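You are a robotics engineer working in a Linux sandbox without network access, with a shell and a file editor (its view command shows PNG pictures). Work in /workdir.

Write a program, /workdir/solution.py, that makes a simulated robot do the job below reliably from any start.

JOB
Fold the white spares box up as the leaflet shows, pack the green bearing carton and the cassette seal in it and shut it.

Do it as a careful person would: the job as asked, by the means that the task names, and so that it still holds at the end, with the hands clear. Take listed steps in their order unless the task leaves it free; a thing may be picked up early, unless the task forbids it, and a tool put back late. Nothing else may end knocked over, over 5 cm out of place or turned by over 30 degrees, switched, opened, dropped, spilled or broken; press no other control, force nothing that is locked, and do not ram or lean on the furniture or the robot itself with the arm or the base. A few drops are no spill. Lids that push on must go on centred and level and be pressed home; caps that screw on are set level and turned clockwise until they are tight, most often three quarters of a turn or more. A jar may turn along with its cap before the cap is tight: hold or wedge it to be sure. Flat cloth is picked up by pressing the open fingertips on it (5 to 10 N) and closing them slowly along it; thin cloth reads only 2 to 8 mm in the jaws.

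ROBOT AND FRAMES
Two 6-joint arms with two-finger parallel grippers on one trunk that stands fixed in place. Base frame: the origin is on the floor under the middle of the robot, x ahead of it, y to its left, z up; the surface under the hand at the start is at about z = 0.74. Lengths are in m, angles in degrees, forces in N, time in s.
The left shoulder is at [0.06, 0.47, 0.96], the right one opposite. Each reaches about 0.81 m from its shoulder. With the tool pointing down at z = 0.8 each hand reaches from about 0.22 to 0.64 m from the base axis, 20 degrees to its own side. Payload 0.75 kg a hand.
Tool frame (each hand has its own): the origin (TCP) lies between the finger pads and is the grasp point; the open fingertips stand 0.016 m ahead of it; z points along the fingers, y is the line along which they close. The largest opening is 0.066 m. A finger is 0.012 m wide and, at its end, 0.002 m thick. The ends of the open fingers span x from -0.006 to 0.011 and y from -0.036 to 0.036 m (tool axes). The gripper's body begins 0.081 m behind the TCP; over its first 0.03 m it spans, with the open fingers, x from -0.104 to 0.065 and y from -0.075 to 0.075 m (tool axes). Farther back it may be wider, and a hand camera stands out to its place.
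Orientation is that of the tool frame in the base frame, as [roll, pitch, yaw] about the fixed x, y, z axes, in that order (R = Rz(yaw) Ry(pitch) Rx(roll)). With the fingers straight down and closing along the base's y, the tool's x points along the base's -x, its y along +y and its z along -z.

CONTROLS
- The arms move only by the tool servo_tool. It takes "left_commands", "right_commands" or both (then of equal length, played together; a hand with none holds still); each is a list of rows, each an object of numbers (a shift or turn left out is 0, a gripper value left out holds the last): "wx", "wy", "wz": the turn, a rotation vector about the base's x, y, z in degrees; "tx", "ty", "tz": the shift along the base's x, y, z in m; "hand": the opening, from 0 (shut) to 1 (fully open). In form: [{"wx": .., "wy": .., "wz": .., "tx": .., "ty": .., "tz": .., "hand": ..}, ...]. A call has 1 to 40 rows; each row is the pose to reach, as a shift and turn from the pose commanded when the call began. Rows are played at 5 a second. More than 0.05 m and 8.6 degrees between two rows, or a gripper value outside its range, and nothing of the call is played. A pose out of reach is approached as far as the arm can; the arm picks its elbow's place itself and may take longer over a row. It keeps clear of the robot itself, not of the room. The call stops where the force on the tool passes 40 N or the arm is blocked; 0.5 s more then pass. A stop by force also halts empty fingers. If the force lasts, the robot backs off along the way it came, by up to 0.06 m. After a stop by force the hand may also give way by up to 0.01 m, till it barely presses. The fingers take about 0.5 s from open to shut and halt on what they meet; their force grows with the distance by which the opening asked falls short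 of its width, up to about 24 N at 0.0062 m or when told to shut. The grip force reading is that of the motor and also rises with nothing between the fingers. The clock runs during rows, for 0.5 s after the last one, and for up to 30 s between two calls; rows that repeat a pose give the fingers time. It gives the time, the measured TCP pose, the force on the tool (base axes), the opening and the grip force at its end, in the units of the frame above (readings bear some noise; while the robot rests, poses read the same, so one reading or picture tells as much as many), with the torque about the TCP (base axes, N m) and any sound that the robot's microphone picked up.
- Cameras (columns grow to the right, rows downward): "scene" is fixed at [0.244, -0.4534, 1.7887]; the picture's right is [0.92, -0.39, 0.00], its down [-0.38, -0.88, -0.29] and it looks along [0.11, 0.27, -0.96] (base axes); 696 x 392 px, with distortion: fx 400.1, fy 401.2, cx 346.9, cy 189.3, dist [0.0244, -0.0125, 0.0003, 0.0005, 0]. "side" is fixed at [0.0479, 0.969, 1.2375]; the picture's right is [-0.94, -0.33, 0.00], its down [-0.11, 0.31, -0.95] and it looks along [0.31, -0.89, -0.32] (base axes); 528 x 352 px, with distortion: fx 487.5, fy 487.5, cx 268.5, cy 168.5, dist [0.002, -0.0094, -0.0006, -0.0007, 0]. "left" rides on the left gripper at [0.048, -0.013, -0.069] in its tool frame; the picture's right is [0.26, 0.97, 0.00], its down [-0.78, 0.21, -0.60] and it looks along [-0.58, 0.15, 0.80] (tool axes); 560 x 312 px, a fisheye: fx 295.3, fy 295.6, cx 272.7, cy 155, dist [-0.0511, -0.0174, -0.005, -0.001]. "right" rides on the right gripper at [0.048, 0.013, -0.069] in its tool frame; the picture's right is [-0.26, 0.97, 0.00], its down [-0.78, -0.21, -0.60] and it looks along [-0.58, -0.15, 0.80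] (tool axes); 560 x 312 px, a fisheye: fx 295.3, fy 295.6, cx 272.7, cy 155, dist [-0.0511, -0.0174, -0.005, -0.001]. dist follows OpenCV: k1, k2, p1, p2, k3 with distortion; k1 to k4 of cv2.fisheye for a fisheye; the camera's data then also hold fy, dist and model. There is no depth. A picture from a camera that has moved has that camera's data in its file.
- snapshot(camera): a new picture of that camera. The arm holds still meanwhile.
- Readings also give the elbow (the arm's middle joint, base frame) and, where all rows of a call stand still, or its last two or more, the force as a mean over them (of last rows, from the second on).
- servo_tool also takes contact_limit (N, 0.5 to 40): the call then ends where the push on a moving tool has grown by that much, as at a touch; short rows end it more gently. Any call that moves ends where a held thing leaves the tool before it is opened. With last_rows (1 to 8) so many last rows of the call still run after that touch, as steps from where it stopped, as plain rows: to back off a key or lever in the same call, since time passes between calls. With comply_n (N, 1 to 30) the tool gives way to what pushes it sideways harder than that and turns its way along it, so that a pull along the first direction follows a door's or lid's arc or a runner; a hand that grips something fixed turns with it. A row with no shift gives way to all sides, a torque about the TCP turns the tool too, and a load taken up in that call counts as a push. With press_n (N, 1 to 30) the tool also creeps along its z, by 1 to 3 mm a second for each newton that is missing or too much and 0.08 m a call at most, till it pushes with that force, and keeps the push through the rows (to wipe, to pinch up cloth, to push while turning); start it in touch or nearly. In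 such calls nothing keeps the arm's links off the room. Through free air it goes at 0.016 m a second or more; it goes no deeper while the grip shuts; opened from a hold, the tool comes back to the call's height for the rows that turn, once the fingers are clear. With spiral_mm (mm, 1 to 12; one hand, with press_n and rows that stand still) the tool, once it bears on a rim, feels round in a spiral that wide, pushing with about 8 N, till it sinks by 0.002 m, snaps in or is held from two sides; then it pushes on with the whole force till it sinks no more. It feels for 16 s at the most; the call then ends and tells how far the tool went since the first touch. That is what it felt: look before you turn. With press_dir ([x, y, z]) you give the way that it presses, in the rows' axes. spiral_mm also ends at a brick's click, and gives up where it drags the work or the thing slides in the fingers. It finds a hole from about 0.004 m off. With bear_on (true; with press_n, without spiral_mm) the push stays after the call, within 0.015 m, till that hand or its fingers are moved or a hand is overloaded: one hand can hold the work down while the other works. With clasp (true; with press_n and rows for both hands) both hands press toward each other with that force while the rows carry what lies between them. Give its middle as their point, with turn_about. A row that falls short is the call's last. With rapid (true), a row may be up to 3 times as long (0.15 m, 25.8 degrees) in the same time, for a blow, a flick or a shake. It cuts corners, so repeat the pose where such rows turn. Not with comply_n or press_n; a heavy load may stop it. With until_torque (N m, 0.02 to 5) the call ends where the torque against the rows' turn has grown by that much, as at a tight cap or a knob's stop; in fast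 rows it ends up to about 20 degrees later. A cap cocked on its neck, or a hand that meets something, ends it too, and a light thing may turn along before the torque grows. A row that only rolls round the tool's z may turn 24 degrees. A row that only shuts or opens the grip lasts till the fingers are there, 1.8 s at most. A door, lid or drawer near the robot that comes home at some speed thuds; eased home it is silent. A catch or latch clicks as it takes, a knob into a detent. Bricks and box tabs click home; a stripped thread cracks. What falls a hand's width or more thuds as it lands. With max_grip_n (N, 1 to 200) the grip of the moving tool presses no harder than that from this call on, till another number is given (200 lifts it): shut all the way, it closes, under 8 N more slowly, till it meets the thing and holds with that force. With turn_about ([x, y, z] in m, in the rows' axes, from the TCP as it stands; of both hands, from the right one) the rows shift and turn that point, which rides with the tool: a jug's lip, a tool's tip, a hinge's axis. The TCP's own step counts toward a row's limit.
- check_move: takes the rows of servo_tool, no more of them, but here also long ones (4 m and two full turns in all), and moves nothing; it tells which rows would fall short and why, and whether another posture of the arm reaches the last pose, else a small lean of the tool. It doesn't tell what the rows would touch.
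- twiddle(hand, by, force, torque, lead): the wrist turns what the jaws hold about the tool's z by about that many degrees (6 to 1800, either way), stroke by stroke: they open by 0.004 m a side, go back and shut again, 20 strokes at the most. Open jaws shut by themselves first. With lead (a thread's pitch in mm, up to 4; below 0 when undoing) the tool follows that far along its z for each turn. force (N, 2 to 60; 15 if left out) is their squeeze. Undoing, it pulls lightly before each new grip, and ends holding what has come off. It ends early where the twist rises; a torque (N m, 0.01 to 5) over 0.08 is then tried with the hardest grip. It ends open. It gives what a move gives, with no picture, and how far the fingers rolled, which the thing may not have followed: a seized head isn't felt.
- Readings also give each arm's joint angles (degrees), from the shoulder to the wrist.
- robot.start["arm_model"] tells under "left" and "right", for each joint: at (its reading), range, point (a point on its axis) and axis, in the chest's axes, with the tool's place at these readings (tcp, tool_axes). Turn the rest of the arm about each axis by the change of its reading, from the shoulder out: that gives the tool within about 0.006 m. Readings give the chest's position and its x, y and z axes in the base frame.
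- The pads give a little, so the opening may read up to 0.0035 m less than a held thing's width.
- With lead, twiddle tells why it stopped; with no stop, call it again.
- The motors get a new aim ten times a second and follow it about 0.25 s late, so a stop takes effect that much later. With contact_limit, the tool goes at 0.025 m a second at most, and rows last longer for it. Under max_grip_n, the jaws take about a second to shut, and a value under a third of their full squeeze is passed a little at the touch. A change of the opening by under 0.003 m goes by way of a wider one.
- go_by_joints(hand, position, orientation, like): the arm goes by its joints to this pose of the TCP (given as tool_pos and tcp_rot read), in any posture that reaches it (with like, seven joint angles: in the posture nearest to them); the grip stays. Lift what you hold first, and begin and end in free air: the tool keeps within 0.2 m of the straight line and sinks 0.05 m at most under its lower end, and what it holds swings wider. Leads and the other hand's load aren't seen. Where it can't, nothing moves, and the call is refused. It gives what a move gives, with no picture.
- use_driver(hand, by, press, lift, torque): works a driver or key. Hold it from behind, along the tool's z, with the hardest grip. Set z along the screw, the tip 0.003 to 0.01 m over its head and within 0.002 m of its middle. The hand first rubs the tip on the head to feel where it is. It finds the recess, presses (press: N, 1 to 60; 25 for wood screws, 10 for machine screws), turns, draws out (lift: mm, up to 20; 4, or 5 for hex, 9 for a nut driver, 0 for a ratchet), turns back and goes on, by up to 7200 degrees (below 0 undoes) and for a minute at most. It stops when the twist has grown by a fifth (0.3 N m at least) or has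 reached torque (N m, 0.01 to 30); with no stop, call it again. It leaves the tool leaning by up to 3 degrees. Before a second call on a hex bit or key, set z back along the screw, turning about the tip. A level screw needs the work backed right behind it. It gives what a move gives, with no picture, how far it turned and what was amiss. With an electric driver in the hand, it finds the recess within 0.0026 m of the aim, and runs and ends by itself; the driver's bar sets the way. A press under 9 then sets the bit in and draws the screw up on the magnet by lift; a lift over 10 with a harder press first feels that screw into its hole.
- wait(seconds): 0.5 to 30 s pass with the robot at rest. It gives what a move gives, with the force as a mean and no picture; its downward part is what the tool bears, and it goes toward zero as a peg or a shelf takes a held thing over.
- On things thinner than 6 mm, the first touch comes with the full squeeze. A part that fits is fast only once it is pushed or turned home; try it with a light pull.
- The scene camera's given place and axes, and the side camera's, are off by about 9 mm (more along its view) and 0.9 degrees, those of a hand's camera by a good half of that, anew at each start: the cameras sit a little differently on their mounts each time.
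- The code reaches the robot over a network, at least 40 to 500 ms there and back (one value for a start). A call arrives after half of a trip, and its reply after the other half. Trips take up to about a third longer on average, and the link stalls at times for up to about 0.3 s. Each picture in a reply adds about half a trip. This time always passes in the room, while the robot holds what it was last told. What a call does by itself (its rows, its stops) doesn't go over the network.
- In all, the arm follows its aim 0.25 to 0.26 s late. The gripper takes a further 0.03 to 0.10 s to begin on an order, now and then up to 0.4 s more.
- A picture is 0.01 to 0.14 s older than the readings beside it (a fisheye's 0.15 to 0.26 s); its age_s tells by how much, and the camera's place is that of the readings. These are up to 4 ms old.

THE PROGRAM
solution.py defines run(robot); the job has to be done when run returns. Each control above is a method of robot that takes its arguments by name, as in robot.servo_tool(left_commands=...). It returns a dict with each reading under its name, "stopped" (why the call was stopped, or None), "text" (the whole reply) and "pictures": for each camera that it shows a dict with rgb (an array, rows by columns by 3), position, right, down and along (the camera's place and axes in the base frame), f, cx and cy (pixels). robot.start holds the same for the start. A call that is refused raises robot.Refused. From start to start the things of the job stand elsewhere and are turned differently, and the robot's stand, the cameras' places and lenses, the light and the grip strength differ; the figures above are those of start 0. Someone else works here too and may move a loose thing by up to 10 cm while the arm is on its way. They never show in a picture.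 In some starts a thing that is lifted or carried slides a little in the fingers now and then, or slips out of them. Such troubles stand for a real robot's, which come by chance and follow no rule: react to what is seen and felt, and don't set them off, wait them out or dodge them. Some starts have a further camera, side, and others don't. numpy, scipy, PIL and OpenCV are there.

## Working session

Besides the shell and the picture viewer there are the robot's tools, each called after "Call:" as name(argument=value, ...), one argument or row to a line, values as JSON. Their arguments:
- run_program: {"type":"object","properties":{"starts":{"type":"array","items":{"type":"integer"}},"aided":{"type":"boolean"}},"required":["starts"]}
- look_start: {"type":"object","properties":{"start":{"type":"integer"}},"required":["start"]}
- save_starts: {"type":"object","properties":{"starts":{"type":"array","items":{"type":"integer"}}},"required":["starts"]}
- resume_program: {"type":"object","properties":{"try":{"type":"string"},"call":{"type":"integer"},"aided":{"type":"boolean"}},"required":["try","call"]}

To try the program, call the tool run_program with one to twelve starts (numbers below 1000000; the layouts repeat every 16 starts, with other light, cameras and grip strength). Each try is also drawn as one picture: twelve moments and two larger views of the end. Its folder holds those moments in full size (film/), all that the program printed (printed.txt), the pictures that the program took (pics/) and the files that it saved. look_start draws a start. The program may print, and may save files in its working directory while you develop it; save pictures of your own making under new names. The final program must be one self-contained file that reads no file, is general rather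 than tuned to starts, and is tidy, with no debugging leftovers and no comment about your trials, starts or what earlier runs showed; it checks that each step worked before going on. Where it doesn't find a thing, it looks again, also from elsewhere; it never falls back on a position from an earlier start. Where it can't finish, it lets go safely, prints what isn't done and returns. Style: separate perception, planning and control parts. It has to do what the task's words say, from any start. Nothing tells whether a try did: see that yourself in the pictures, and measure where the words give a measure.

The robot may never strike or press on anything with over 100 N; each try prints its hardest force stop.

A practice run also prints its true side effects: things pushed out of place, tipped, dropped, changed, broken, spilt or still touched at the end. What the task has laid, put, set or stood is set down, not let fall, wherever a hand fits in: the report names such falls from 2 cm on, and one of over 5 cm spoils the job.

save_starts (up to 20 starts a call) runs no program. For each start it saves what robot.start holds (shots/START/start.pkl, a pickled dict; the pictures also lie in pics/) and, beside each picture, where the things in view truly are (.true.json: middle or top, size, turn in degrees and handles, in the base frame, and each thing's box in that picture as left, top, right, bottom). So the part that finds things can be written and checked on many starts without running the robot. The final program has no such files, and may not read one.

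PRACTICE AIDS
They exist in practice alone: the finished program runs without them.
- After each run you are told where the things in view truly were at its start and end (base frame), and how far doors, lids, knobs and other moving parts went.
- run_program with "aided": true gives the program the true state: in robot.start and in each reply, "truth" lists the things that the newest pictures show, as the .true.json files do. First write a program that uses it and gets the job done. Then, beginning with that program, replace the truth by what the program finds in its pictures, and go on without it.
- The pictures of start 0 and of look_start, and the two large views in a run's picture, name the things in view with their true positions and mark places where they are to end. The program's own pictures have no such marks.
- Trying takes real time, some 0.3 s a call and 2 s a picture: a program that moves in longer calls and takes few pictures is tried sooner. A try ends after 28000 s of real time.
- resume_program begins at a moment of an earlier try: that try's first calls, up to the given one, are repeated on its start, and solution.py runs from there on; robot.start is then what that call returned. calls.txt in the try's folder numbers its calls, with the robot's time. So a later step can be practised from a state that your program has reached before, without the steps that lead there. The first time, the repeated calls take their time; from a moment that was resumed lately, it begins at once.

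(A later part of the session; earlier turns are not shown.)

Call:
resume_program(
  try="011_start7",
  call=16,
  aided=true,
)

```text
start 7: the program ran to its end; ended at 141 s after 43 calls; force stops 2, the hardest at 43 N; side effects: none; picture: runs/021_start7/film.png
truly, at the start (base frame, m): white spares box middle [0.389, -0.094, 0.741], turned 180.0 degrees; green bearing carton middle [0.58, 0.174, 0.754], turned 51.0 degrees; white spares box inside top [0.389, -0.096, 0.743], turned 180.0 degrees; cassette seal middle [0.509, 0.238, 0.752], turned -132.0 degrees; teal t-shirt middle [0.423, 0.552, 0.794], its own corners (two of the hem, then the upper outer ends) [[0.483, 0.559, 0.746], [0.472, 0.585, 0.745], [0.504, 0.553, 0.758], [0.461, 0.648, 0.783]], the middle of its top edge [0.403, 0.602, 0.848], 10% lying open; white spares box right side middle [0.267, -0.093, 0.741], turned to 0.0 degrees (shut 90.0, open 0.0); white spares box right back ear middle [0.267, -0.219, 0.741], turned to 0.0 degrees (shut 90.0, open 0.0); white spares box back wall middle [0.388, -0.221, 0.741], turned to -0.0 degrees (shut 90.0, open 0.0); white spares box right front ear middle [0.269, 0.034, 0.741], turned to -0.0 degrees (shut 90.0, open 0.0); white spares box front wall middle [0.39, 0.033, 0.741], turned to -0.0 degrees (shut 90.0, open 0.0); white spares box left side middle [0.511, -0.095, 0.741], turned to 0.0 degrees (shut 90.0, open 0.0); white spares box left back ear middle [0.51, -0.221, 0.741], turned to 0.0 degrees (shut 90.0, open 0.0); white spares box right lid wing middle [0.275, -0.345, 0.741], turned to 0.0 degrees (shut 90.0, open 0.0); white spares box lid middle [0.387, -0.342, 0.741], turned to 0.0 degrees (shut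 90.0, open 0.0); grey laundry tote middle [0.53, 0.54, 0.782], turned 180.0 degrees; white spares box wall top middle [0.39, 0.061, 0.741], turned to -0.0 degrees (shut 90.0, open 0.0)
truly, at the end (base frame, m): white spares box middle [0.374, -0.091, 0.741], turned 178.0 degrees; green bearing carton middle [0.58, 0.174, 0.754], turned 51.0 degrees; white spares box inside top [0.374, -0.093, 0.743], turned 178.0 degrees; cassette seal middle [0.509, 0.238, 0.752], turned -132.0 degrees; white spares box left side middle [0.496, -0.096, 0.742], turned to 0.2 degrees (shut 90.0, open 0.0); white spares box left back ear middle [0.491, -0.222, 0.742], turned to 1.0 degrees (shut 90.0, open 0.0); white spares box back wall middle [0.369, -0.218, 0.742], turned to 0.1 degrees (shut 90.0, open 0.0); white spares box left front ear middle [0.501, 0.032, 0.742], turned to 0.4 degrees (shut 90.0, open 0.0); white spares box front wall middle [0.379, 0.036, 0.742], turned to 0.1 degrees (shut 90.0, open 0.0); white spares box wall top middle [0.38, 0.064, 0.742], turned to -0.0 degrees (shut 90.0, open 0.0); white spares box right side middle [0.253, -0.086, 0.742], turned to 0.2 degrees (shut 90.0, open 0.0); white spares box inner wall middle [0.382, 0.092, 0.742], turned to -0.0 degrees (shut 90.0, open 0.0); white spares box right back ear middle [0.248, -0.212, 0.742], turned to 0.2 degrees (shut 90.0, open 0.0); white spares box right front ear middle [0.258, 0.041, 0.742], turned to 0.2 degrees (shut 90.0, open 0.0); white spares box left lid wing middle [0.476, -0.347, 0.742], turned to 0.1 degrees (shut 90.0, open 0.0); white spares box lid middle [0.364, -0.339, 0.742], turned to -0.1 degrees (shut 90.0, open 0.0)
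truly, parts that move: white spares box right side turns from 90 (shut) to 0 (open) degrees: 0 at the start, 0 to 0.2 on the way, 0.2 at the end; white spares box right back ear turns from 90 (shut) to 0 (open) degrees: 0 at the start, 0 to 0.3 on the way, 0.2 at the end; white spares box back wall turns from 90 (shut) to 0 (open) degrees: -0 at the start, -0 to 0.1 on the way, 0.1 at the end; white spares box right front ear turns from 90 (shut) to 0 (open) degrees: -0 at the start, -0 to 0.2 on the way, 0.2 at the end; white spares box front wall turns from 90 (shut) to 0 (open) degrees: -0 at the start, -0 to 0.3 on the way, 0.1 at the end; white spares box left side turns from 90 (shut) to 0 (open) degrees: 0 at the start, 0 to 13.3 on the way, 0.2 at the end; white spares box left back ear turns from 90 (shut) to 0 (open) degrees: 0 at the start, 0 to 1.2 on the way, 1 at the end; white spares box right lid wing turns from 90 (shut) to 0 (open) degrees: 0 at the start, 0 to 0 on the way, 0 at the end
2 0]
     [-13.    3.9  52.   15.3] g0.1  40 open | r [116.  -22.2   9.6] e[-0.9 -2.2 -0.4] F[8. 5. 4.] w66 fbe=1 [372 -90 741 -2 0]
 41  TRUE {'fbe': 1.0} [ 0.372 -0.09   0.741 -2.     0.   ]
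== three at call 41
 43  TRUE {'fbe': 1.0} [ 0.373 -0.09   0.741 -2.     0.   ]
     [-22.1   3.5  42.5  12.9] g0.0  45 down | r [106.7 -21.3   8.2] e[-5.3 -1.3 -1.3] F[-4. -4. 28.] w65 fbe=1 [372 -90 741 -2 0]
     [-21.4   3.9  21.4   9.6] g1.2  46 pinch | r [ 96.5 -20.8   6.8] e[-12.5  -0.8  -2.2] F[ 1.  1. 16.] w43 fbe=1 [373 -90 741 -2 0]
     [-19.5   3.6   2.4   8.8] g0.1  47 phi 16 | r [ 87.9 -20.3   6.2] e[-12.3  -0.3  -4.5] F[ 2.  4. 13.] w22 fbe=1 [375 -89 741 -2 0]
     [-18.    3.5 -18.    3.5] g14.2  48 phi 22 | r [ 78.5 -20.3   3.5] e[-11.5  -0.3  -5.4] F[ 6.  7. 11.] w0 fbe=1 [377 -89 741 -2 0]
     [-21.    3.6 -21.    3.6] g14.9  49 phi 28 | r [ 75.5 -21.9   3.6] e[-4.  -1.9 -1.1] F[10.  8. 13.] w0 fbe=1 [375 -91 741 -2 0]
     [-20.8   3.7 -20.8   3.7] g15.1  50 phi 34 | r [ 75.7 -22.    3.7] e[-3.8 -2.  -1.1] F[ 6.  6. 20.] w0 fbe=1 [374 -91 741 -2 0]
     [-20.6   3.6 -20.6   3.6] g15.4  51 phi 40 | r [ 75.9 -21.6   3.6] e[-3.6 -1.6 -1.1] F[ 4.  2. 28.] w0 fbe=1 [374 -91 741 -2 0]
     [-20.6   3.8 -20.6   3.8] g15.1  52 phi 46 | r [ 75.9 -21.5   3.8] e[-3.6 -1.5 -1. ] F[ 4.  3. 31.] w0 fbe=1 [374 -91 741 -2 0]
     [-20.6   3.7 -20.6   3.7] g14.9  53 g 16 | r [ 75.9 -21.5   3.7] e[-3.6 -1.5 -1.1] F[ 4.  3. 29.] w0 fbe=1 [374 -91 741 -2 0]
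     [-20.6   3.6 -20.6   3.6] g15.1  54 g 20 | r [ 75.9 -21.5   3.6] e[-3.6 -1.5 -1.1] F[ 4.  2. 32.] w0 fbe=1 [374 -91 741 -2 0]
     [-20.6   3.7 -20.6   3.7] g15.1  55 g 24 | r [ 75.9 -21.5   3.7] e[-3.6 -1.5 -1.1] F[ 5.  2. 32.] w0 fbe=1 [374 -91 741 -2 0]
 56  TRUE {'fbe': 1.0} [ 0.374 -0.091  0.741 -2.     0.   ]
     [-20.8   3.6 -20.8   3.6] g14.9  57 held | r [ 75.7 -21.6   3.6] e[-3.8 -1.6 -1.2] F[ 4.  1. 32.] w0 fbe=1 [374 -91 741 -2 0]
   ! 58 stopped in row 2 (right hand): the force on the tool passed its limit at 43 N (the readings are from after the stop); the commanded pose is now the measured one ['stops so far: 2, the hardest at 43 N', 'stopped in row 2 (right hand): the force on the tool passed its limit at 43 N (the readings are from after the stop); the commanded pose is now the measured one']
     [-16.   11.1 -13.1  13.8] g0.1  58 open | r [ 82.  -20.3  12.5] e[0. 0. 0.] F[0. 0. 3.] w4 fbe=1 [374 -91 741 -2 0]
 59  TRUE {'fbe': 1.0} [ 0.374 -0.091  0.741 -2.     0.   ]
== end at call 59
```

```bash
cd /workdir; ls; ls dev tmp runs; head -c 9000 runs/021_start7/printed.txt
```

```text
dev
pics
runs
shots
solution.py
start0
tmp
dev:
__pycache__
a_geom.py
b_box.py
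base.py
boxm.py
build.py
c_percept.py
core.py
d_control.py
dbg.py
e_plan.py
tools.py

runs:
002_start0
003_start7
004_start7
005_start1
006_start1
006_start7
007_start1
008_start12
009_start12
010_start12
011_start7
012_start7
013_start7
014_start7
015_start12
016_start12
017_start12
018_start12
019_start12
020_start7
021_start7

tmp:
a.png
cal.py
fing.py
fr.py
m0.png
m1.png
m2.png
m3.png
pnp.py
rect.py
t1.py
tips.py
x.py
 17  TRUE {} [ 0.389 -0.094  0.741  0.     0.   ]
     [-10.7   7.2  53.4   0.9] g0.1  23 outer | r [117.8 -21.    4. ] e[ 0.6 -1.   1.1] F[-6. -2. 26.] w64  [389 -94 741 0 0]
     [-12.8   3.8  53.    6. ] g0.1  24 inner | r [116.6 -22.1   4.9] e[-0.9 -2.1  1.7] F[ 9.  7. 11.] w66  [389 -94 741 0 0]
level -2.525308618393466
     [-12.1   3.6  53.3   0.5] g0.0  25 down | r [117.1 -21.6   2.1] e[-0.3 -1.6  0.4] F[-14. -10.  27.] w66  [390 -94 741 0 0]
     [-9.7  3.7 50.2  0.9] g8.4  26 pinch | r [116.8 -21.8   2.3] e[ 1.6 -1.8  0.5] F[11.  8. 15.] w60  [392 -94 741 -1 0]
     [-11.3   3.9  48.2   8.4] g7.9  27 phi 4 | r [114.9 -22.9   6.2] e[ 0.5 -2.9  0.1] F[14.  8. 13.] w60 far=8 [390 -94 741 -1 0]
     [-11.9   3.6  47.4   8.2] g9.5  28 held | r [114.3 -23.6   5.9] e[-0.1 -3.6 -0.2] F[ 8.  4. 14.] w60 far=9 [390 -95 741 -1 0]
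   ! 29 stopped in row 2 (right hand): the force on the tool passed its limit at 40 N (the readings are from after the stop); the commanded pose is now the measured one ['stops so far: 1, the hardest at 40 N', 'stopped in row 2 (right hand): the force on the tool passed its limit at 40 N (the readings are from after the stop); the commanded pose is now the measured one']
     [-5.5  4.2 40.1  7.8] g0.0  29 open | r [113.8 -23.9   6. ] e[0. 0. 0.] F[1. 2. 1.] w46  [388 -94 741 -1 0]
     [-10.9   4.4  53.    0.7] g0.2  30 down | r [117.5 -24.6   2.6] e[ 0.1 -4.6  1. ] F[-19. -13.  30.] w64  [385 -95 741 -1 0]
     [-3.2  3.6 44.7  1.1] g8.2  31 pinch | r [117.2 -24.6   2.4] e[ 2.  -4.6  0.6] F[ 9.  7. 15.] w48  [386 -95 741 -1 0]
     [-8.5  3.7 38.9  7. ] g9.4  32 phi 4 | r [111.7 -27.5   5.3] e[ 3.3 -7.5 -0.3] F[ 5.  2. 10.] w48 far=7 [381 -96 741 -2 0]
     [-10.2   3.8  36.4  11.9] g9.4  33 phi 11 | r [109.6 -28.1   7.9] e[ 1.8 -8.1 -0.6] F[13.  6. 14.] w47 far=13 [380 -95 741 -3 0]
     [-11.2   3.7  35.4  12. ] g9.6  34 held | r [108.6 -28.5   7.9] e[ 0.8 -8.5 -0.6] F[10.  5. 14.] w47 far=13 [379 -95 741 -3 0]
     [-9.2  3.7 55.6 16.1] g0.1  35 open | r [119.7 -25.6   9.9] e[ 2.8 -5.6 -0.4] F[-5. -6. 11.] w66 fbe=1 [374 -93 741 -2 0]
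     [-8.5  3.8 56.7  0.6] g0.0  36 down | r [120.6 -25.    2.2] e[ 3.2 -5.   0.6] F[-14. -11.  27.] w65 fbe=1 [375 -93 741 -2 0]
     [-6.4  3.9 44.8  1.1] g4.6  37 pinch | r [115.7 -25.3   2.5] e[ 0.5 -5.3  0.7] F[ 6.  4. 16.] w51 fbe=1 [376 -93 741 -2 0]
     [-5.4  3.6 27.1  5.5] g0.1  38 phi 4 | r [107.4 -25.4   4.5] e[-2.7 -5.4 -1.1] F[ 3.  2. 15.] w32 fbe=1 [378 -93 741 -2 0]
     [4.1 3.7 4.1 3.7] g15.3  39 held | r [100.6 -21.7   3.7] e[-9.4 -1.7 -2. ] F[-0.  0. 16.] w0 fbe=1 [387 -90 741 -2 0]
     [-13.    3.9  52.   15.3] g0.1  40 open | r [116.  -22.2   9.6] e[-0.9 -2.2 -0.4] F[8. 5. 4.] w66 fbe=1 [372 -90 741 -2 0]
 41  TRUE {'fbe': 1.0} [ 0.372 -0.09   0.741 -2.     0.   ]
== three at call 41
 43  TRUE {'fbe': 1.0} [ 0.373 -0.09   0.741 -2.     0.   ]
     [-22.1   3.5  42.5  12.9] g0.0  45 down | r [106.7 -21.3   8.2] e[-5.3 -1.3 -1.3] F[-4. -4. 28.] w65 fbe=1 [372 -90 741 -2 0]
     [-21.4   3.9  21.4   9.6] g1.2  46 pinch | r [ 96.5 -20.8   6.8] e[-12.5  -0.8  -2.2] F[ 1.  1. 16.] w43 fbe=1 [373 -90 741 -2 0]
     [-19.5   3.6   2.4   8.8] g0.1  47 phi 16 | r [ 87.9 -20.3   6.2] e[-12.3  -0.3  -4.5] F[ 2.  4. 13.] w22 fbe=1 [375 -89 741 -2 0]
     [-18.    3.5 -18.    3.5] g14.2  48 phi 22 | r [ 78.5 -20.3   3.5] e[-11.5  -0.3  -5.4] F[ 6.  7. 11.] w0 fbe=1 [377 -89 741 -2 0]
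     [-21.    3.6 -21.    3.6] g14.9  49 phi 28 | r [ 75.5 -21.9   3.6] e[-4.  -1.9 -1.1] F[10.  8. 13.] w0 fbe=1 [375 -91 741 -2 0]
     [-20.8   3.7 -20.8   3.7] g15.1  50 phi 34 | r [ 75.7 -22.    3.7] e[-3.8 -2.  -1.1] F[ 6.  6. 20.] w0 fbe=1 [374 -91 741 -2 0]
     [-20.6   3.6 -20.6   3.6] g15.4  51 phi 40 | r [ 75.9 -21.6   3.6] e[-3.6 -1.6 -1.1] F[ 4.  2. 28.] w0 fbe=1 [374 -91 741 -2 0]
     [-20.6   3.8 -20.6   3.8] g15.1  52 phi 46 | r [ 75.9 -21.5   3.8] e[-3.6 -1.5 -1. ] F[ 4.  3. 31.] w0 fbe=1 [374 -91 741 -2 0]
     [-20.6   3.7 -20.6   3.7] g14.9  53 g 16 | r [ 75.9 -21.5   3.7] e[-3.6 -1.5 -1.1] F[ 4.  3. 29.] w0 fbe=1 [374 -91 741 -2 0]
     [-20.6   3.6 -20.6   3.6] g15.1  54 g 20 | r [ 75.9 -21.5   3.6] e[-3.6 -1.5 -1.1] F[ 4.  2. 32.] w0 fbe=1 [374 -91 741 -2 0]
     [-20.6   3.7 -20.6   3.7] g15.1  55 g 24 | r [ 75.9 -21.5   3.7] e[-3.6 -1.5 -1.1] F[ 5.  2. 32.] w0 fbe=1 [374 -91 741 -2 0]
 56  TRUE {'fbe': 1.0} [ 0.374 -0.091  0.741 -2.     0.   ]
     [-20.8   3.6 -20.8   3.6] g14.9  57 held | r [ 75.7 -21.6   3.6] e[-3.8 -1.6 -1.2] F[ 4.  1. 32.] w0 fbe=1 [374 -91 741 -2 0]
   ! 58 stopped in row 2 (right hand): the force on the tool passed its limit at 43 N (the readings are from after the stop); the commanded pose is now the measured one ['stops so far: 2, the hardest at 43 N', 'stopped in row 2 (right hand): the force on the tool passed its limit at 43 N (the readings are from after the stop); the commanded pose is now the measured one']
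     [-16.   11.1 -13.1  13.8] g0.1  58 open | r [ 82.  -20.3  12.5] e[0. 0. 0.] F[0. 0. 3.] w4 fbe=1 [374 -91 741 -2 0]
 59  TRUE {'fbe': 1.0} [ 0.374 -0.091  0.741 -2.     0.   ]
== end at call 59
```

```bash
cd /workdir; cat tmp/x.py; cat dev/dbg.py; cat dev/d_control.py; cat dev/e_plan.py
```

```text
def main(c):
    m=c.motion; tr=c.tracker; H='right'; arm=c.arms[H]
    tell(c); off=(0,-.002,-.3)
    c0=np.array([96.5,-20,0]); bear=0; n=rot_z(bear)@EX; L=50; yaw=90
    def pose(a,phi,w,z=2.7):
        return c.at(*(c0-a*n+EZ*z+w/2*(np.cos(phi*RAD)*n+np.sin(phi*RAD)*EZ))),c.lean(yaw,phi,bear)
    def tips():
        t,R=m.pose(H); y=R[:,1]*np.sign(R[:,1]@(c.at(*n)-c.at(0,0,0))); w=arm.width
        P=[c.local(t+s*y*w/2)-c0 for s in(-1,1)]; return np.array([[p@n,p[2]] for p in P])
    def st(tag): print('    ',tips().round(1).ravel(),f'g{m.reply[H+"_grasp_force"]}',end=' '); where(c,tag,[H])
    def mv(*ways,**o): return m.move(speed=.05,spin=20,options=o,**{H:list(ways)})
    a=12
    m.go(right=[Way(*pose(a,-7,66,100),FULL_OPEN),Way(*pose(a,-7,66,18))],tolerance=.0015)
    mv(Way(*pose(a,-7,66,7)),Way(push=-14*EZ)); st('outer'); zo=tips()[1,1]
    mv(Way(*pose(a,2,66,2))); st('inner'); zi=tips()[0,1]
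    level=np.degrees(np.arcsin((zo-zi)/66)); print('level',level)
    def release(phi,w):
        mv(Way(*pose(a,phi,66,zi),width=FULL_OPEN,push=-4*EZ),Way(),max_grip_n=200); st('open')
    for lift,hold in((7,10),(14,10),(40,10)):
        mv(Way(*pose(a,level-1.2,66,zi),push=-18*EZ)); st('down')
        mv(Way(*pose(a,level-1.2,61.5,zi),width=0.),*[Way()]*5,max_grip_n=11); st('pinch')
        for phi in np.linspace(level,level+lift,2+lift//8)[1:]:
            w=arm.width*1e3
            if w<40: break
            mv(Way(*pose(a,phi,w,zi))); st(f'phi {phi:.0f}')
        m.call('wait',seconds=hold); st('held')
        release(phi,w)
    tell(c,cam='right'); save(c,'three')
    mv(Way(*pose(a,level,66,zi+8),push=0*EZ)); tell(c); sync(c,off); a=17
    mv(Way(*pose(a,10,66,zi+8))); mv(Way(*pose(a,10,66,zi),push=-18*EZ)); st('down')
    mv(Way(*pose(a,10,60,zi),width=0.),*[Way()]*4,max_grip_n=12); st('pinch')
    for phi in(16,22,28,34,40,46):
        mv(Way(*pose(a,phi,arm.width*1e3,zi+1))); st(f'phi {phi:.0f}')
    for g in(16,20,24):
        mv(Way(*pose(a,46,arm.width*1e3,zi+1)),Way(),max_grip_n=g); st(f'g {g}')
    tell(c,cam='right'); m.call('wait',seconds=12); st('held'); release(46,0); tell(c)
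run=auto(main,Cell,('011','cal'))
# ---- development aids
import pickle, time
np.set_printoptions(precision=4,suppress=True,linewidth=170)
TRUE={'front wall':'front','wall top':'rim','inner wall':'inner','back wall':'back','lid':'lid','lid flap':'flap','left side':'far','right side':'near','left front ear':'far front ear','right front ear':'near front ear','left back ear':'far back ear','right back ear':'near back ear','left lid wing':'far wing','right lid wing':'near wing'}
def things(o):
    t=o.get('truth',[]); return t['things'] if isinstance(t,dict) else t
def true_angles(o): return {TRUE[t['name'][17:]]:t['now'] for t in things(o) if t['name'][17:] in TRUE}
def true_box(o):
    for t in things(o):
        if t['name']=='white spares box': return np.array([*t['centre'],wrap(t['yaw']-180),t['tilt']])
def short(n): return ''.join(w[0] for w in n.split()) if ' ' in n else n
def overlay(tr,cam,scale=1):
    im=cv2.resize(cam.rgb[...,::-1].copy(),None,fx=scale,fy=scale,interpolation=cv2.INTER_CUBIC)
    idx,px,mark,w=cam.marks
    for u,a,m in zip(px,cam.agree,mark): cv2.circle(im,tuple(((u+.5)*scale-.5).round().astype(int)),1,{'outline':(0,255,0),'line':(255,255,0),'shade':(255,0,0)}[m] if a else (0,0,255),-1 if scale>1 else 0)
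    return im
class Logged:
    def __init__(s,robot,n=0): s.r=robot; s.start=robot.start; s.Refused=robot.Refused; s.n=n; s.log=[]
    def __getattr__(s,name):
        def f(**k):
            o=getattr(s.r,name)(**k); s.n+=1
            if name!='check_move' and (o.get('stopped') or any(w in o['text'] for w in('sound','reach','heard'))): print('   !',s.n,o.get('stopped'),[l for l in o['text'].split('\n') if not l.startswith(('left_','right_','chest','time')) and 'joints allow' not in l])
            return o
        return f
import glob,os
_fit=Tracker.fit_box
VERB=[1]
def _fit2(s,cam,reach,without=()):
    r=_fit(s,cam,reach,without)
    if VERB[0]:
        n=CUR[0].motion.robot.n if CUR else 0
        if VERB[0]>1 or r[1]<0.6: print(f'   {n} fit {cam.name} {r[0]} {r[1]:.2f}')
        cv2.imwrite(f'ov_{n:03d}_{cam.name}.jpg',overlay(s,cam,2))
    return r
Tracker.fit_box=_fit2
CUR=[]
def save(c,tag):
    rb=c.motion.robot; rep=c.motion.reply; c.motion.robot=c.motion.reply=None
    pickle.dump((c,rb.n),open(f'ck_{tag}.pkl','wb')); c.motion.robot,c.motion.reply=rb,rep; print(f'== {tag} at call {rb.n}')
class _U(pickle.Unpickler):
    def find_class(s,m,n): return globals()[n] if n in globals() and not m.startswith(('numpy','scipy','builtins')) else super().find_class(m,n)
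def _dumps_ok():
    import sys,types
    m=Tracker.__module__
    if m not in sys.modules or not hasattr(sys.modules[m],'Tracker'):
        mod=types.ModuleType('solx'); mod.__dict__.update(globals()); sys.modules['solx']=mod
        for v in list(globals().values()):
            if isinstance(v,type) and v.__module__==m: v.__module__='solx'
def begin(robot,cls,ck=None):
    _dumps_ok(); CUR.clear()
    if ck:
        run_,tag=ck; c,n=_U(open(glob.glob(f'/workdir/runs/{run_}*/ck_{tag}.pkl')[0],'rb')).load(); c.__class__=cls
        c.motion.robot=Logged(robot,n); c.motion.reply=robot.start
    else: c=cls(Logged(robot))
    CUR.append(c); return c
def where(c,tag='',hands=HANDS):
    s=f'{c.motion.robot.n:3d} {tag}'
    for h in hands:
        p=c.local(c.motion.pose(h)[0]); a=c.local(c.motion.aim(h)[0]); s+=f' | {h[0]} {p.round(1)} e{(p-a).round(1)} F{c.arms[h].force.round()} w{c.arms[h].width*1e3:.0f}'
    A=true_angles(c.motion.reply); b=true_box(c.motion.reply)
    if A: s+=' '+' '.join(f'{short(k)}={v:.0f}' for k,v in A.items() if abs(v)>0.9)+(f' [{b[0]*1e3:.0f} {b[1]*1e3:.0f} {b[2]*1e3:.0f} {b[3]:.0f} {b[4]:.0f}]' if b is not None else '')
    print(s)
def tell(c,tag='',cam='scene'):
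    o=c.motion.call('snapshot',camera=cam); A=true_angles(o); b=true_box(o)
    print(f'{c.motion.robot.n:3d} {tag} TRUE',{short(k):v for k,v in A.items() if abs(v)>0.9},b); return A,b
def gap(c,L,R,wl=0.,wr=FULL_OPEN):
    B=[]
    for h,(tip,Rm),w in(('left',L,wl),('right',R,wr)):
        b=hand_balls(h,w); B.append(np.c_[tip+(b[:,:3]-[0,0,TIP_AHEAD])@Rm.T,b[:,3]])
    return (np.linalg.norm(B[0][:,None,:3]-B[1][None,:,:3],axis=2)-B[0][:,None,3]-B[1][None,:,3]).min()
def sync(c,off=(0,0,0)):
    b=true_box(c.motion.reply); c.tracker.x[[0,1,5]]=b[[0,1,3]]+off
def auto(fn,cls,ck=None):
    def run(robot):
        c=begin(robot,cls,ck)
        try: fn(c)
        except GiveUp as e: print('GIVEUP',e)
        finally: save(c,'end')
    return run
# ======================================================================================
# Control: fingertip paths, with the joints' sag and friction made up for
# ======================================================================================

ROW_TIME = 0.2
SAG = np.array([0, 2.2, 1.8, 6.0, 2.5, 0])
FRICTION = np.array([0.15, 0.0, 0.25, 0.1, 0.2, 0.15])
LOAD_FRICTION = np.array([0, 1.8, 1.1, 3.0, 2.0, 0])
STIFFNESS = np.array([43, 265, 227, 10, 37, 10])


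class Way:
    """A waypoint: the point between the fingertips, the tool's axes, the opening and the force that
    the tips are to exert (None: as before)."""

    def __init__(self, tip=None, R=None, width=None, push=None):
        self.tip, self.R, self.width, self.push = tip, R, width, push


class Arm:
    """What one arm reads, what it is meant to do, and what it was told in order to do so."""

    def __init__(self, hand, start):
        self.hand = hand
        self.kin = Kinematics(start["arm_model"][hand], np.array(start["chest position"]))
        self.read(start)
        self.bias, self.lag = np.zeros(6), np.zeros(6)
        self.aim_width = self.width
        self.anchor()

    def read(self, reply):
        R = Rotation.from_euler("xyz", reply[self.hand + "_tcp_rot"], degrees=True).as_matrix()
        self.q = self.kin.inverse(np.array(reply[self.hand + "_tool_pos"]), R)
        self.width = reply[self.hand + "_width"]
        self.force = np.array(reply[self.hand + "_force"])

    def anchor(self):
        """Take the measured posture as the aim."""
        self.aim, self.lag, self.push = self.q.copy(), np.zeros(6), np.zeros(3)
        self.told = self.kin.forward(self.command_for(self.q, self.lag, self.push))[:2]

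    def command_for(self, q, lag, push):
        levers = self.kin.levers(q)
        tcp, R, points, axes = self.kin.forward(q)
        bend = np.degrees(np.cross(axes, tcp + R[:, 2] * TIP_AHEAD - points) @ push / STIFFNESS)
        return q + bend - SAG * levers + lag * (FRICTION + LOAD_FRICTION * np.abs(levers)) - self.bias


class Motion:
    """Plays fingertip paths, given in the true frame that the tracker has worked out."""

    def __init__(self, robot, arms, tracker):
        self.robot, self.arms, self.tracker = robot, arms, tracker
        self.reply = robot.start

    def call(self, name, **arguments):
        self.reply = getattr(self.robot, name)(**arguments)
        if "left_tool_pos" in self.reply:
            for arm in self.arms.values():
                arm.read(self.reply)
        return self.reply

    def pose(self, hand):
        """Where the fingertips are."""
        return self.tracker.tip_pose(hand, self.arms[hand].q)

    def aim(self, hand):
        """Where the fingertips are meant to be."""
        return self.tracker.tip_pose(hand, self.arms[hand].aim)

    def rows_of(self, hand, ways, speed, spin):
        """Cut a path into steps of one row's time."""
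        (tip, R), width, push, steps = self.aim(hand), self.arms[hand].aim_width, self.arms[hand].push, []
        for way in ways:
            shift = np.zeros(3) if way.tip is None else np.asarray(way.tip) - tip
            swing = np.zeros(3) if way.R is None else to_rotvec(way.R @ R.T)
            grow = 0 if way.width is None else way.width - width
            load = np.zeros(3) if way.push is None else np.asarray(way.push) - push
            seconds = max(np.linalg.norm(shift) / speed, np.linalg.norm(swing) / spin, np.linalg.norm(load) / 15, 0.01)
            count = int(np.ceil(seconds / ROW_TIME))
            steps += [(tip + shift * u, from_rotvec(swing * u) @ R, width + grow * u, push + load * u)
                      for u in np.arange(1, count + 1) / count]
            tip, R, width, push = steps[-1]
        return steps

    def move(self, speed=0.12, spin=28, free=(), options=None, **paths):
        """Play the hands' paths together. Hands named in `free` end in free air, so their error is learnt."""
        steps = {hand: self.rows_of(hand, ways, speed, spin) for hand, ways in paths.items()}
        count = max(map(len, steps.values()))
        plans, before = {}, {hand: self.arms[hand].q.copy() for hand in paths}
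        for hand, rows in steps.items():
            arm, plans[hand] = self.arms[hand], []
            lag, last = arm.lag, arm.q if hand in free else arm.aim
            for tip, R, width, push in rows + rows[-1:] * (count - len(rows)):
                q = self.tracker.joints_for(hand, tip, R)
                if arm.kin.margin(q) < -4:
                    raise GiveUp(f"the {hand} hand cannot reach {np.round(tip, 3)}")
                lag, last = np.clip(lag + (q - last) / 0.12, -1, 1), q
                plans[hand].append((q, lag, width, push, arm.kin.forward(arm.command_for(q, lag, push))[:2]))
        if not self.send(plans, options or {}):
            return False
        for hand in free:
            arm = self.arms[hand]
            error = arm.q - arm.aim
            stuck_short = (np.abs(arm.q - before[hand]) < 0.1) & (error * arm.lag > 0)
            arm.bias += np.where(stuck_short, 0, np.clip(0.8 * error, -0.6, 0.6))
        return True

    def send(self, plans, options):
        """Send the planned rows, 40 a call, halving any step that is too long for one row."""
        hands, rows = list(plans), []
        last = {hand: self.arms[hand].told for hand in hands}
        for entries in zip(*plans.values()):
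            entries = dict(zip(hands, entries))
            gaps = {h: (e[4][0] - last[h][0], to_rotvec(e[4][1] @ last[h][1].T)) for h, e in entries.items()}
            parts = int(max(max(np.linalg.norm(d) / 0.049, np.linalg.norm(w) / 8.4) for d, w in gaps.values())) + 1
            rows += [{h: (*entries[h][:4], (last[h][0] + d * u, from_rotvec(w * u) @ last[h][1]))
                      for h, (d, w) in gaps.items()} for u in np.arange(1, parts + 1) / parts]
            last = {hand: entries[hand][4] for hand in hands}
        for first in range(0, len(rows), 40):
            batch, commands = rows[first:first + 40], {}
            for hand in hands:
                p0, R0 = self.arms[hand].told
                commands[hand + "_commands"] = [
                    dict(zip(("tx", "ty", "tz", "wx", "wy", "wz", "hand"),
                             map(float, (*(p - p0), *to_rotvec(R @ R0.T), np.clip(width / FULL_OPEN, 0, 1)))))
                    for _, _, width, _, (p, R) in (row[hand] for row in batch)]
            reply = self.call("servo_tool", **commands, **options)
            for hand in hands:
                arm = self.arms[hand]
                arm.aim, arm.lag, arm.aim_width, arm.push, arm.told = batch[-1][hand]
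            if reply["stopped"] or "out of reach" in reply["text"]:
                for hand in hands:
                    self.arms[hand].anchor()
                return False
        return True

    def settle(self, tolerance=0.0012, tries=4, **targets):
        """Correct hands in free air until their fingertips are at the target points."""
        for _ in range(tries):
            off = [hand for hand, tip in targets.items() if np.linalg.norm(self.pose(hand)[0] - tip) > tolerance]
            if not off:
                return
            self.move(free=off, **{hand: [Way(targets[hand])] for hand in off})

    def go(self, speed=0.15, tolerance=None, **paths):
        """Move through free air, and settle at the end if a tolerance is given."""
        done = self.move(speed=speed, spin=35, free=list(paths), **paths)
        if done and tolerance:
            self.settle(tolerance, **{hand: self.aim(hand)[0] for hand in paths})
        return done


# ======================================================================================
# Planning: postures for the hands, in the box's frame
# ======================================================================================

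class Cell:
    """The robot and what it knows, with the box's frame as the frame of work (mm, z up from the table)."""

    def __init__(self, robot):
        self.arms = {hand: Arm(hand, robot.start) for hand in HANDS}
        self.tracker = Tracker(self.arms)
        self.motion = Motion(robot, self.arms, self.tracker)

    def at(self, x, y, z):
        box = self.tracker["box"]
        return np.array([box[0], box[1], TABLE_Z]) + rot_z(box[5]) @ np.array([x, y, z]) / 1000

    def local(self, point):
        return (point - self.at(0, 0, 0)) @ rot_z(self.tracker["box"][5]) * 1000

    def lean(self, yaw, tilt=0.0, toward=0.0):
        return rot_z(self.tracker["box"][5]) @ pointing(yaw, tilt, toward)

    def margin(self, hand, tip, R):
        return Kinematics.margin(self.tracker.joints_for(hand, tip, R))

    def picture(self, name):
        return self.tracker.take_in(name, self.motion.call("snapshot", camera=name)["pictures"][name])

    def look(self, name, reach=None, without=()):
        camera = self.picture(name)
        return self.tracker.fit_box(camera, reach or (6 if name == "scene" else 15), without)

    def park_way(self, hand):
        s = 1 if hand == "left" else -1
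        return Way(np.array([0.27, s * 0.42 - 0.13 * (s < 0), 0.99]), pointing(-20 * s), FULL_OPEN)

    def view(self, hand, target, yaw, distance):
        """A posture from which the hand's camera sees `target`, as steeply as the arm allows."""
        place, axes = camera_mount(hand)
        sight = unit(axes @ [0, -0.2, 1])
        for tilt in range(-24, 45, 3):
            R = pointing(yaw, tilt, yaw)
            tip = target - R @ (sight * distance + place - EZ * TIP_AHEAD)
            if self.margin(hand, tip, R) > 8:
                return Way(tip, R, FULL_OPEN)
        return None

    def calibrate(self):
        tracker, motion = self.tracker, self.motion
        motion.go(**{hand: [self.park_way(hand)] for hand in HANDS})
        camera = self.picture("scene")
        tracker.find_blank(camera)
        tracker.fit_box(camera, 8)
        for hand, views in (("right", [((0, -120), 20, 0.30), ((0, 0), 85, 0.24), ((60, -140), -25, 0.20)]),
                            ("left", [((0, 60), -55, 0.30), ((-30, 80), -110, 0.22), ((50, 120), -10, 0.20)])):
            for number, (spot, yaw, distance) in enumerate(views):
                way = self.view(hand, self.at(*spot, 0), yaw, distance)
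                if way is None:
                    continue
                motion.go(**{hand: [way]})
                camera = self.picture(hand)
                tracker.fit_fingers(camera)
                tracker.fit_box(camera, 45 if number == 0 else 26)
            motion.go(**{hand: [self.park_way(hand)]})
```

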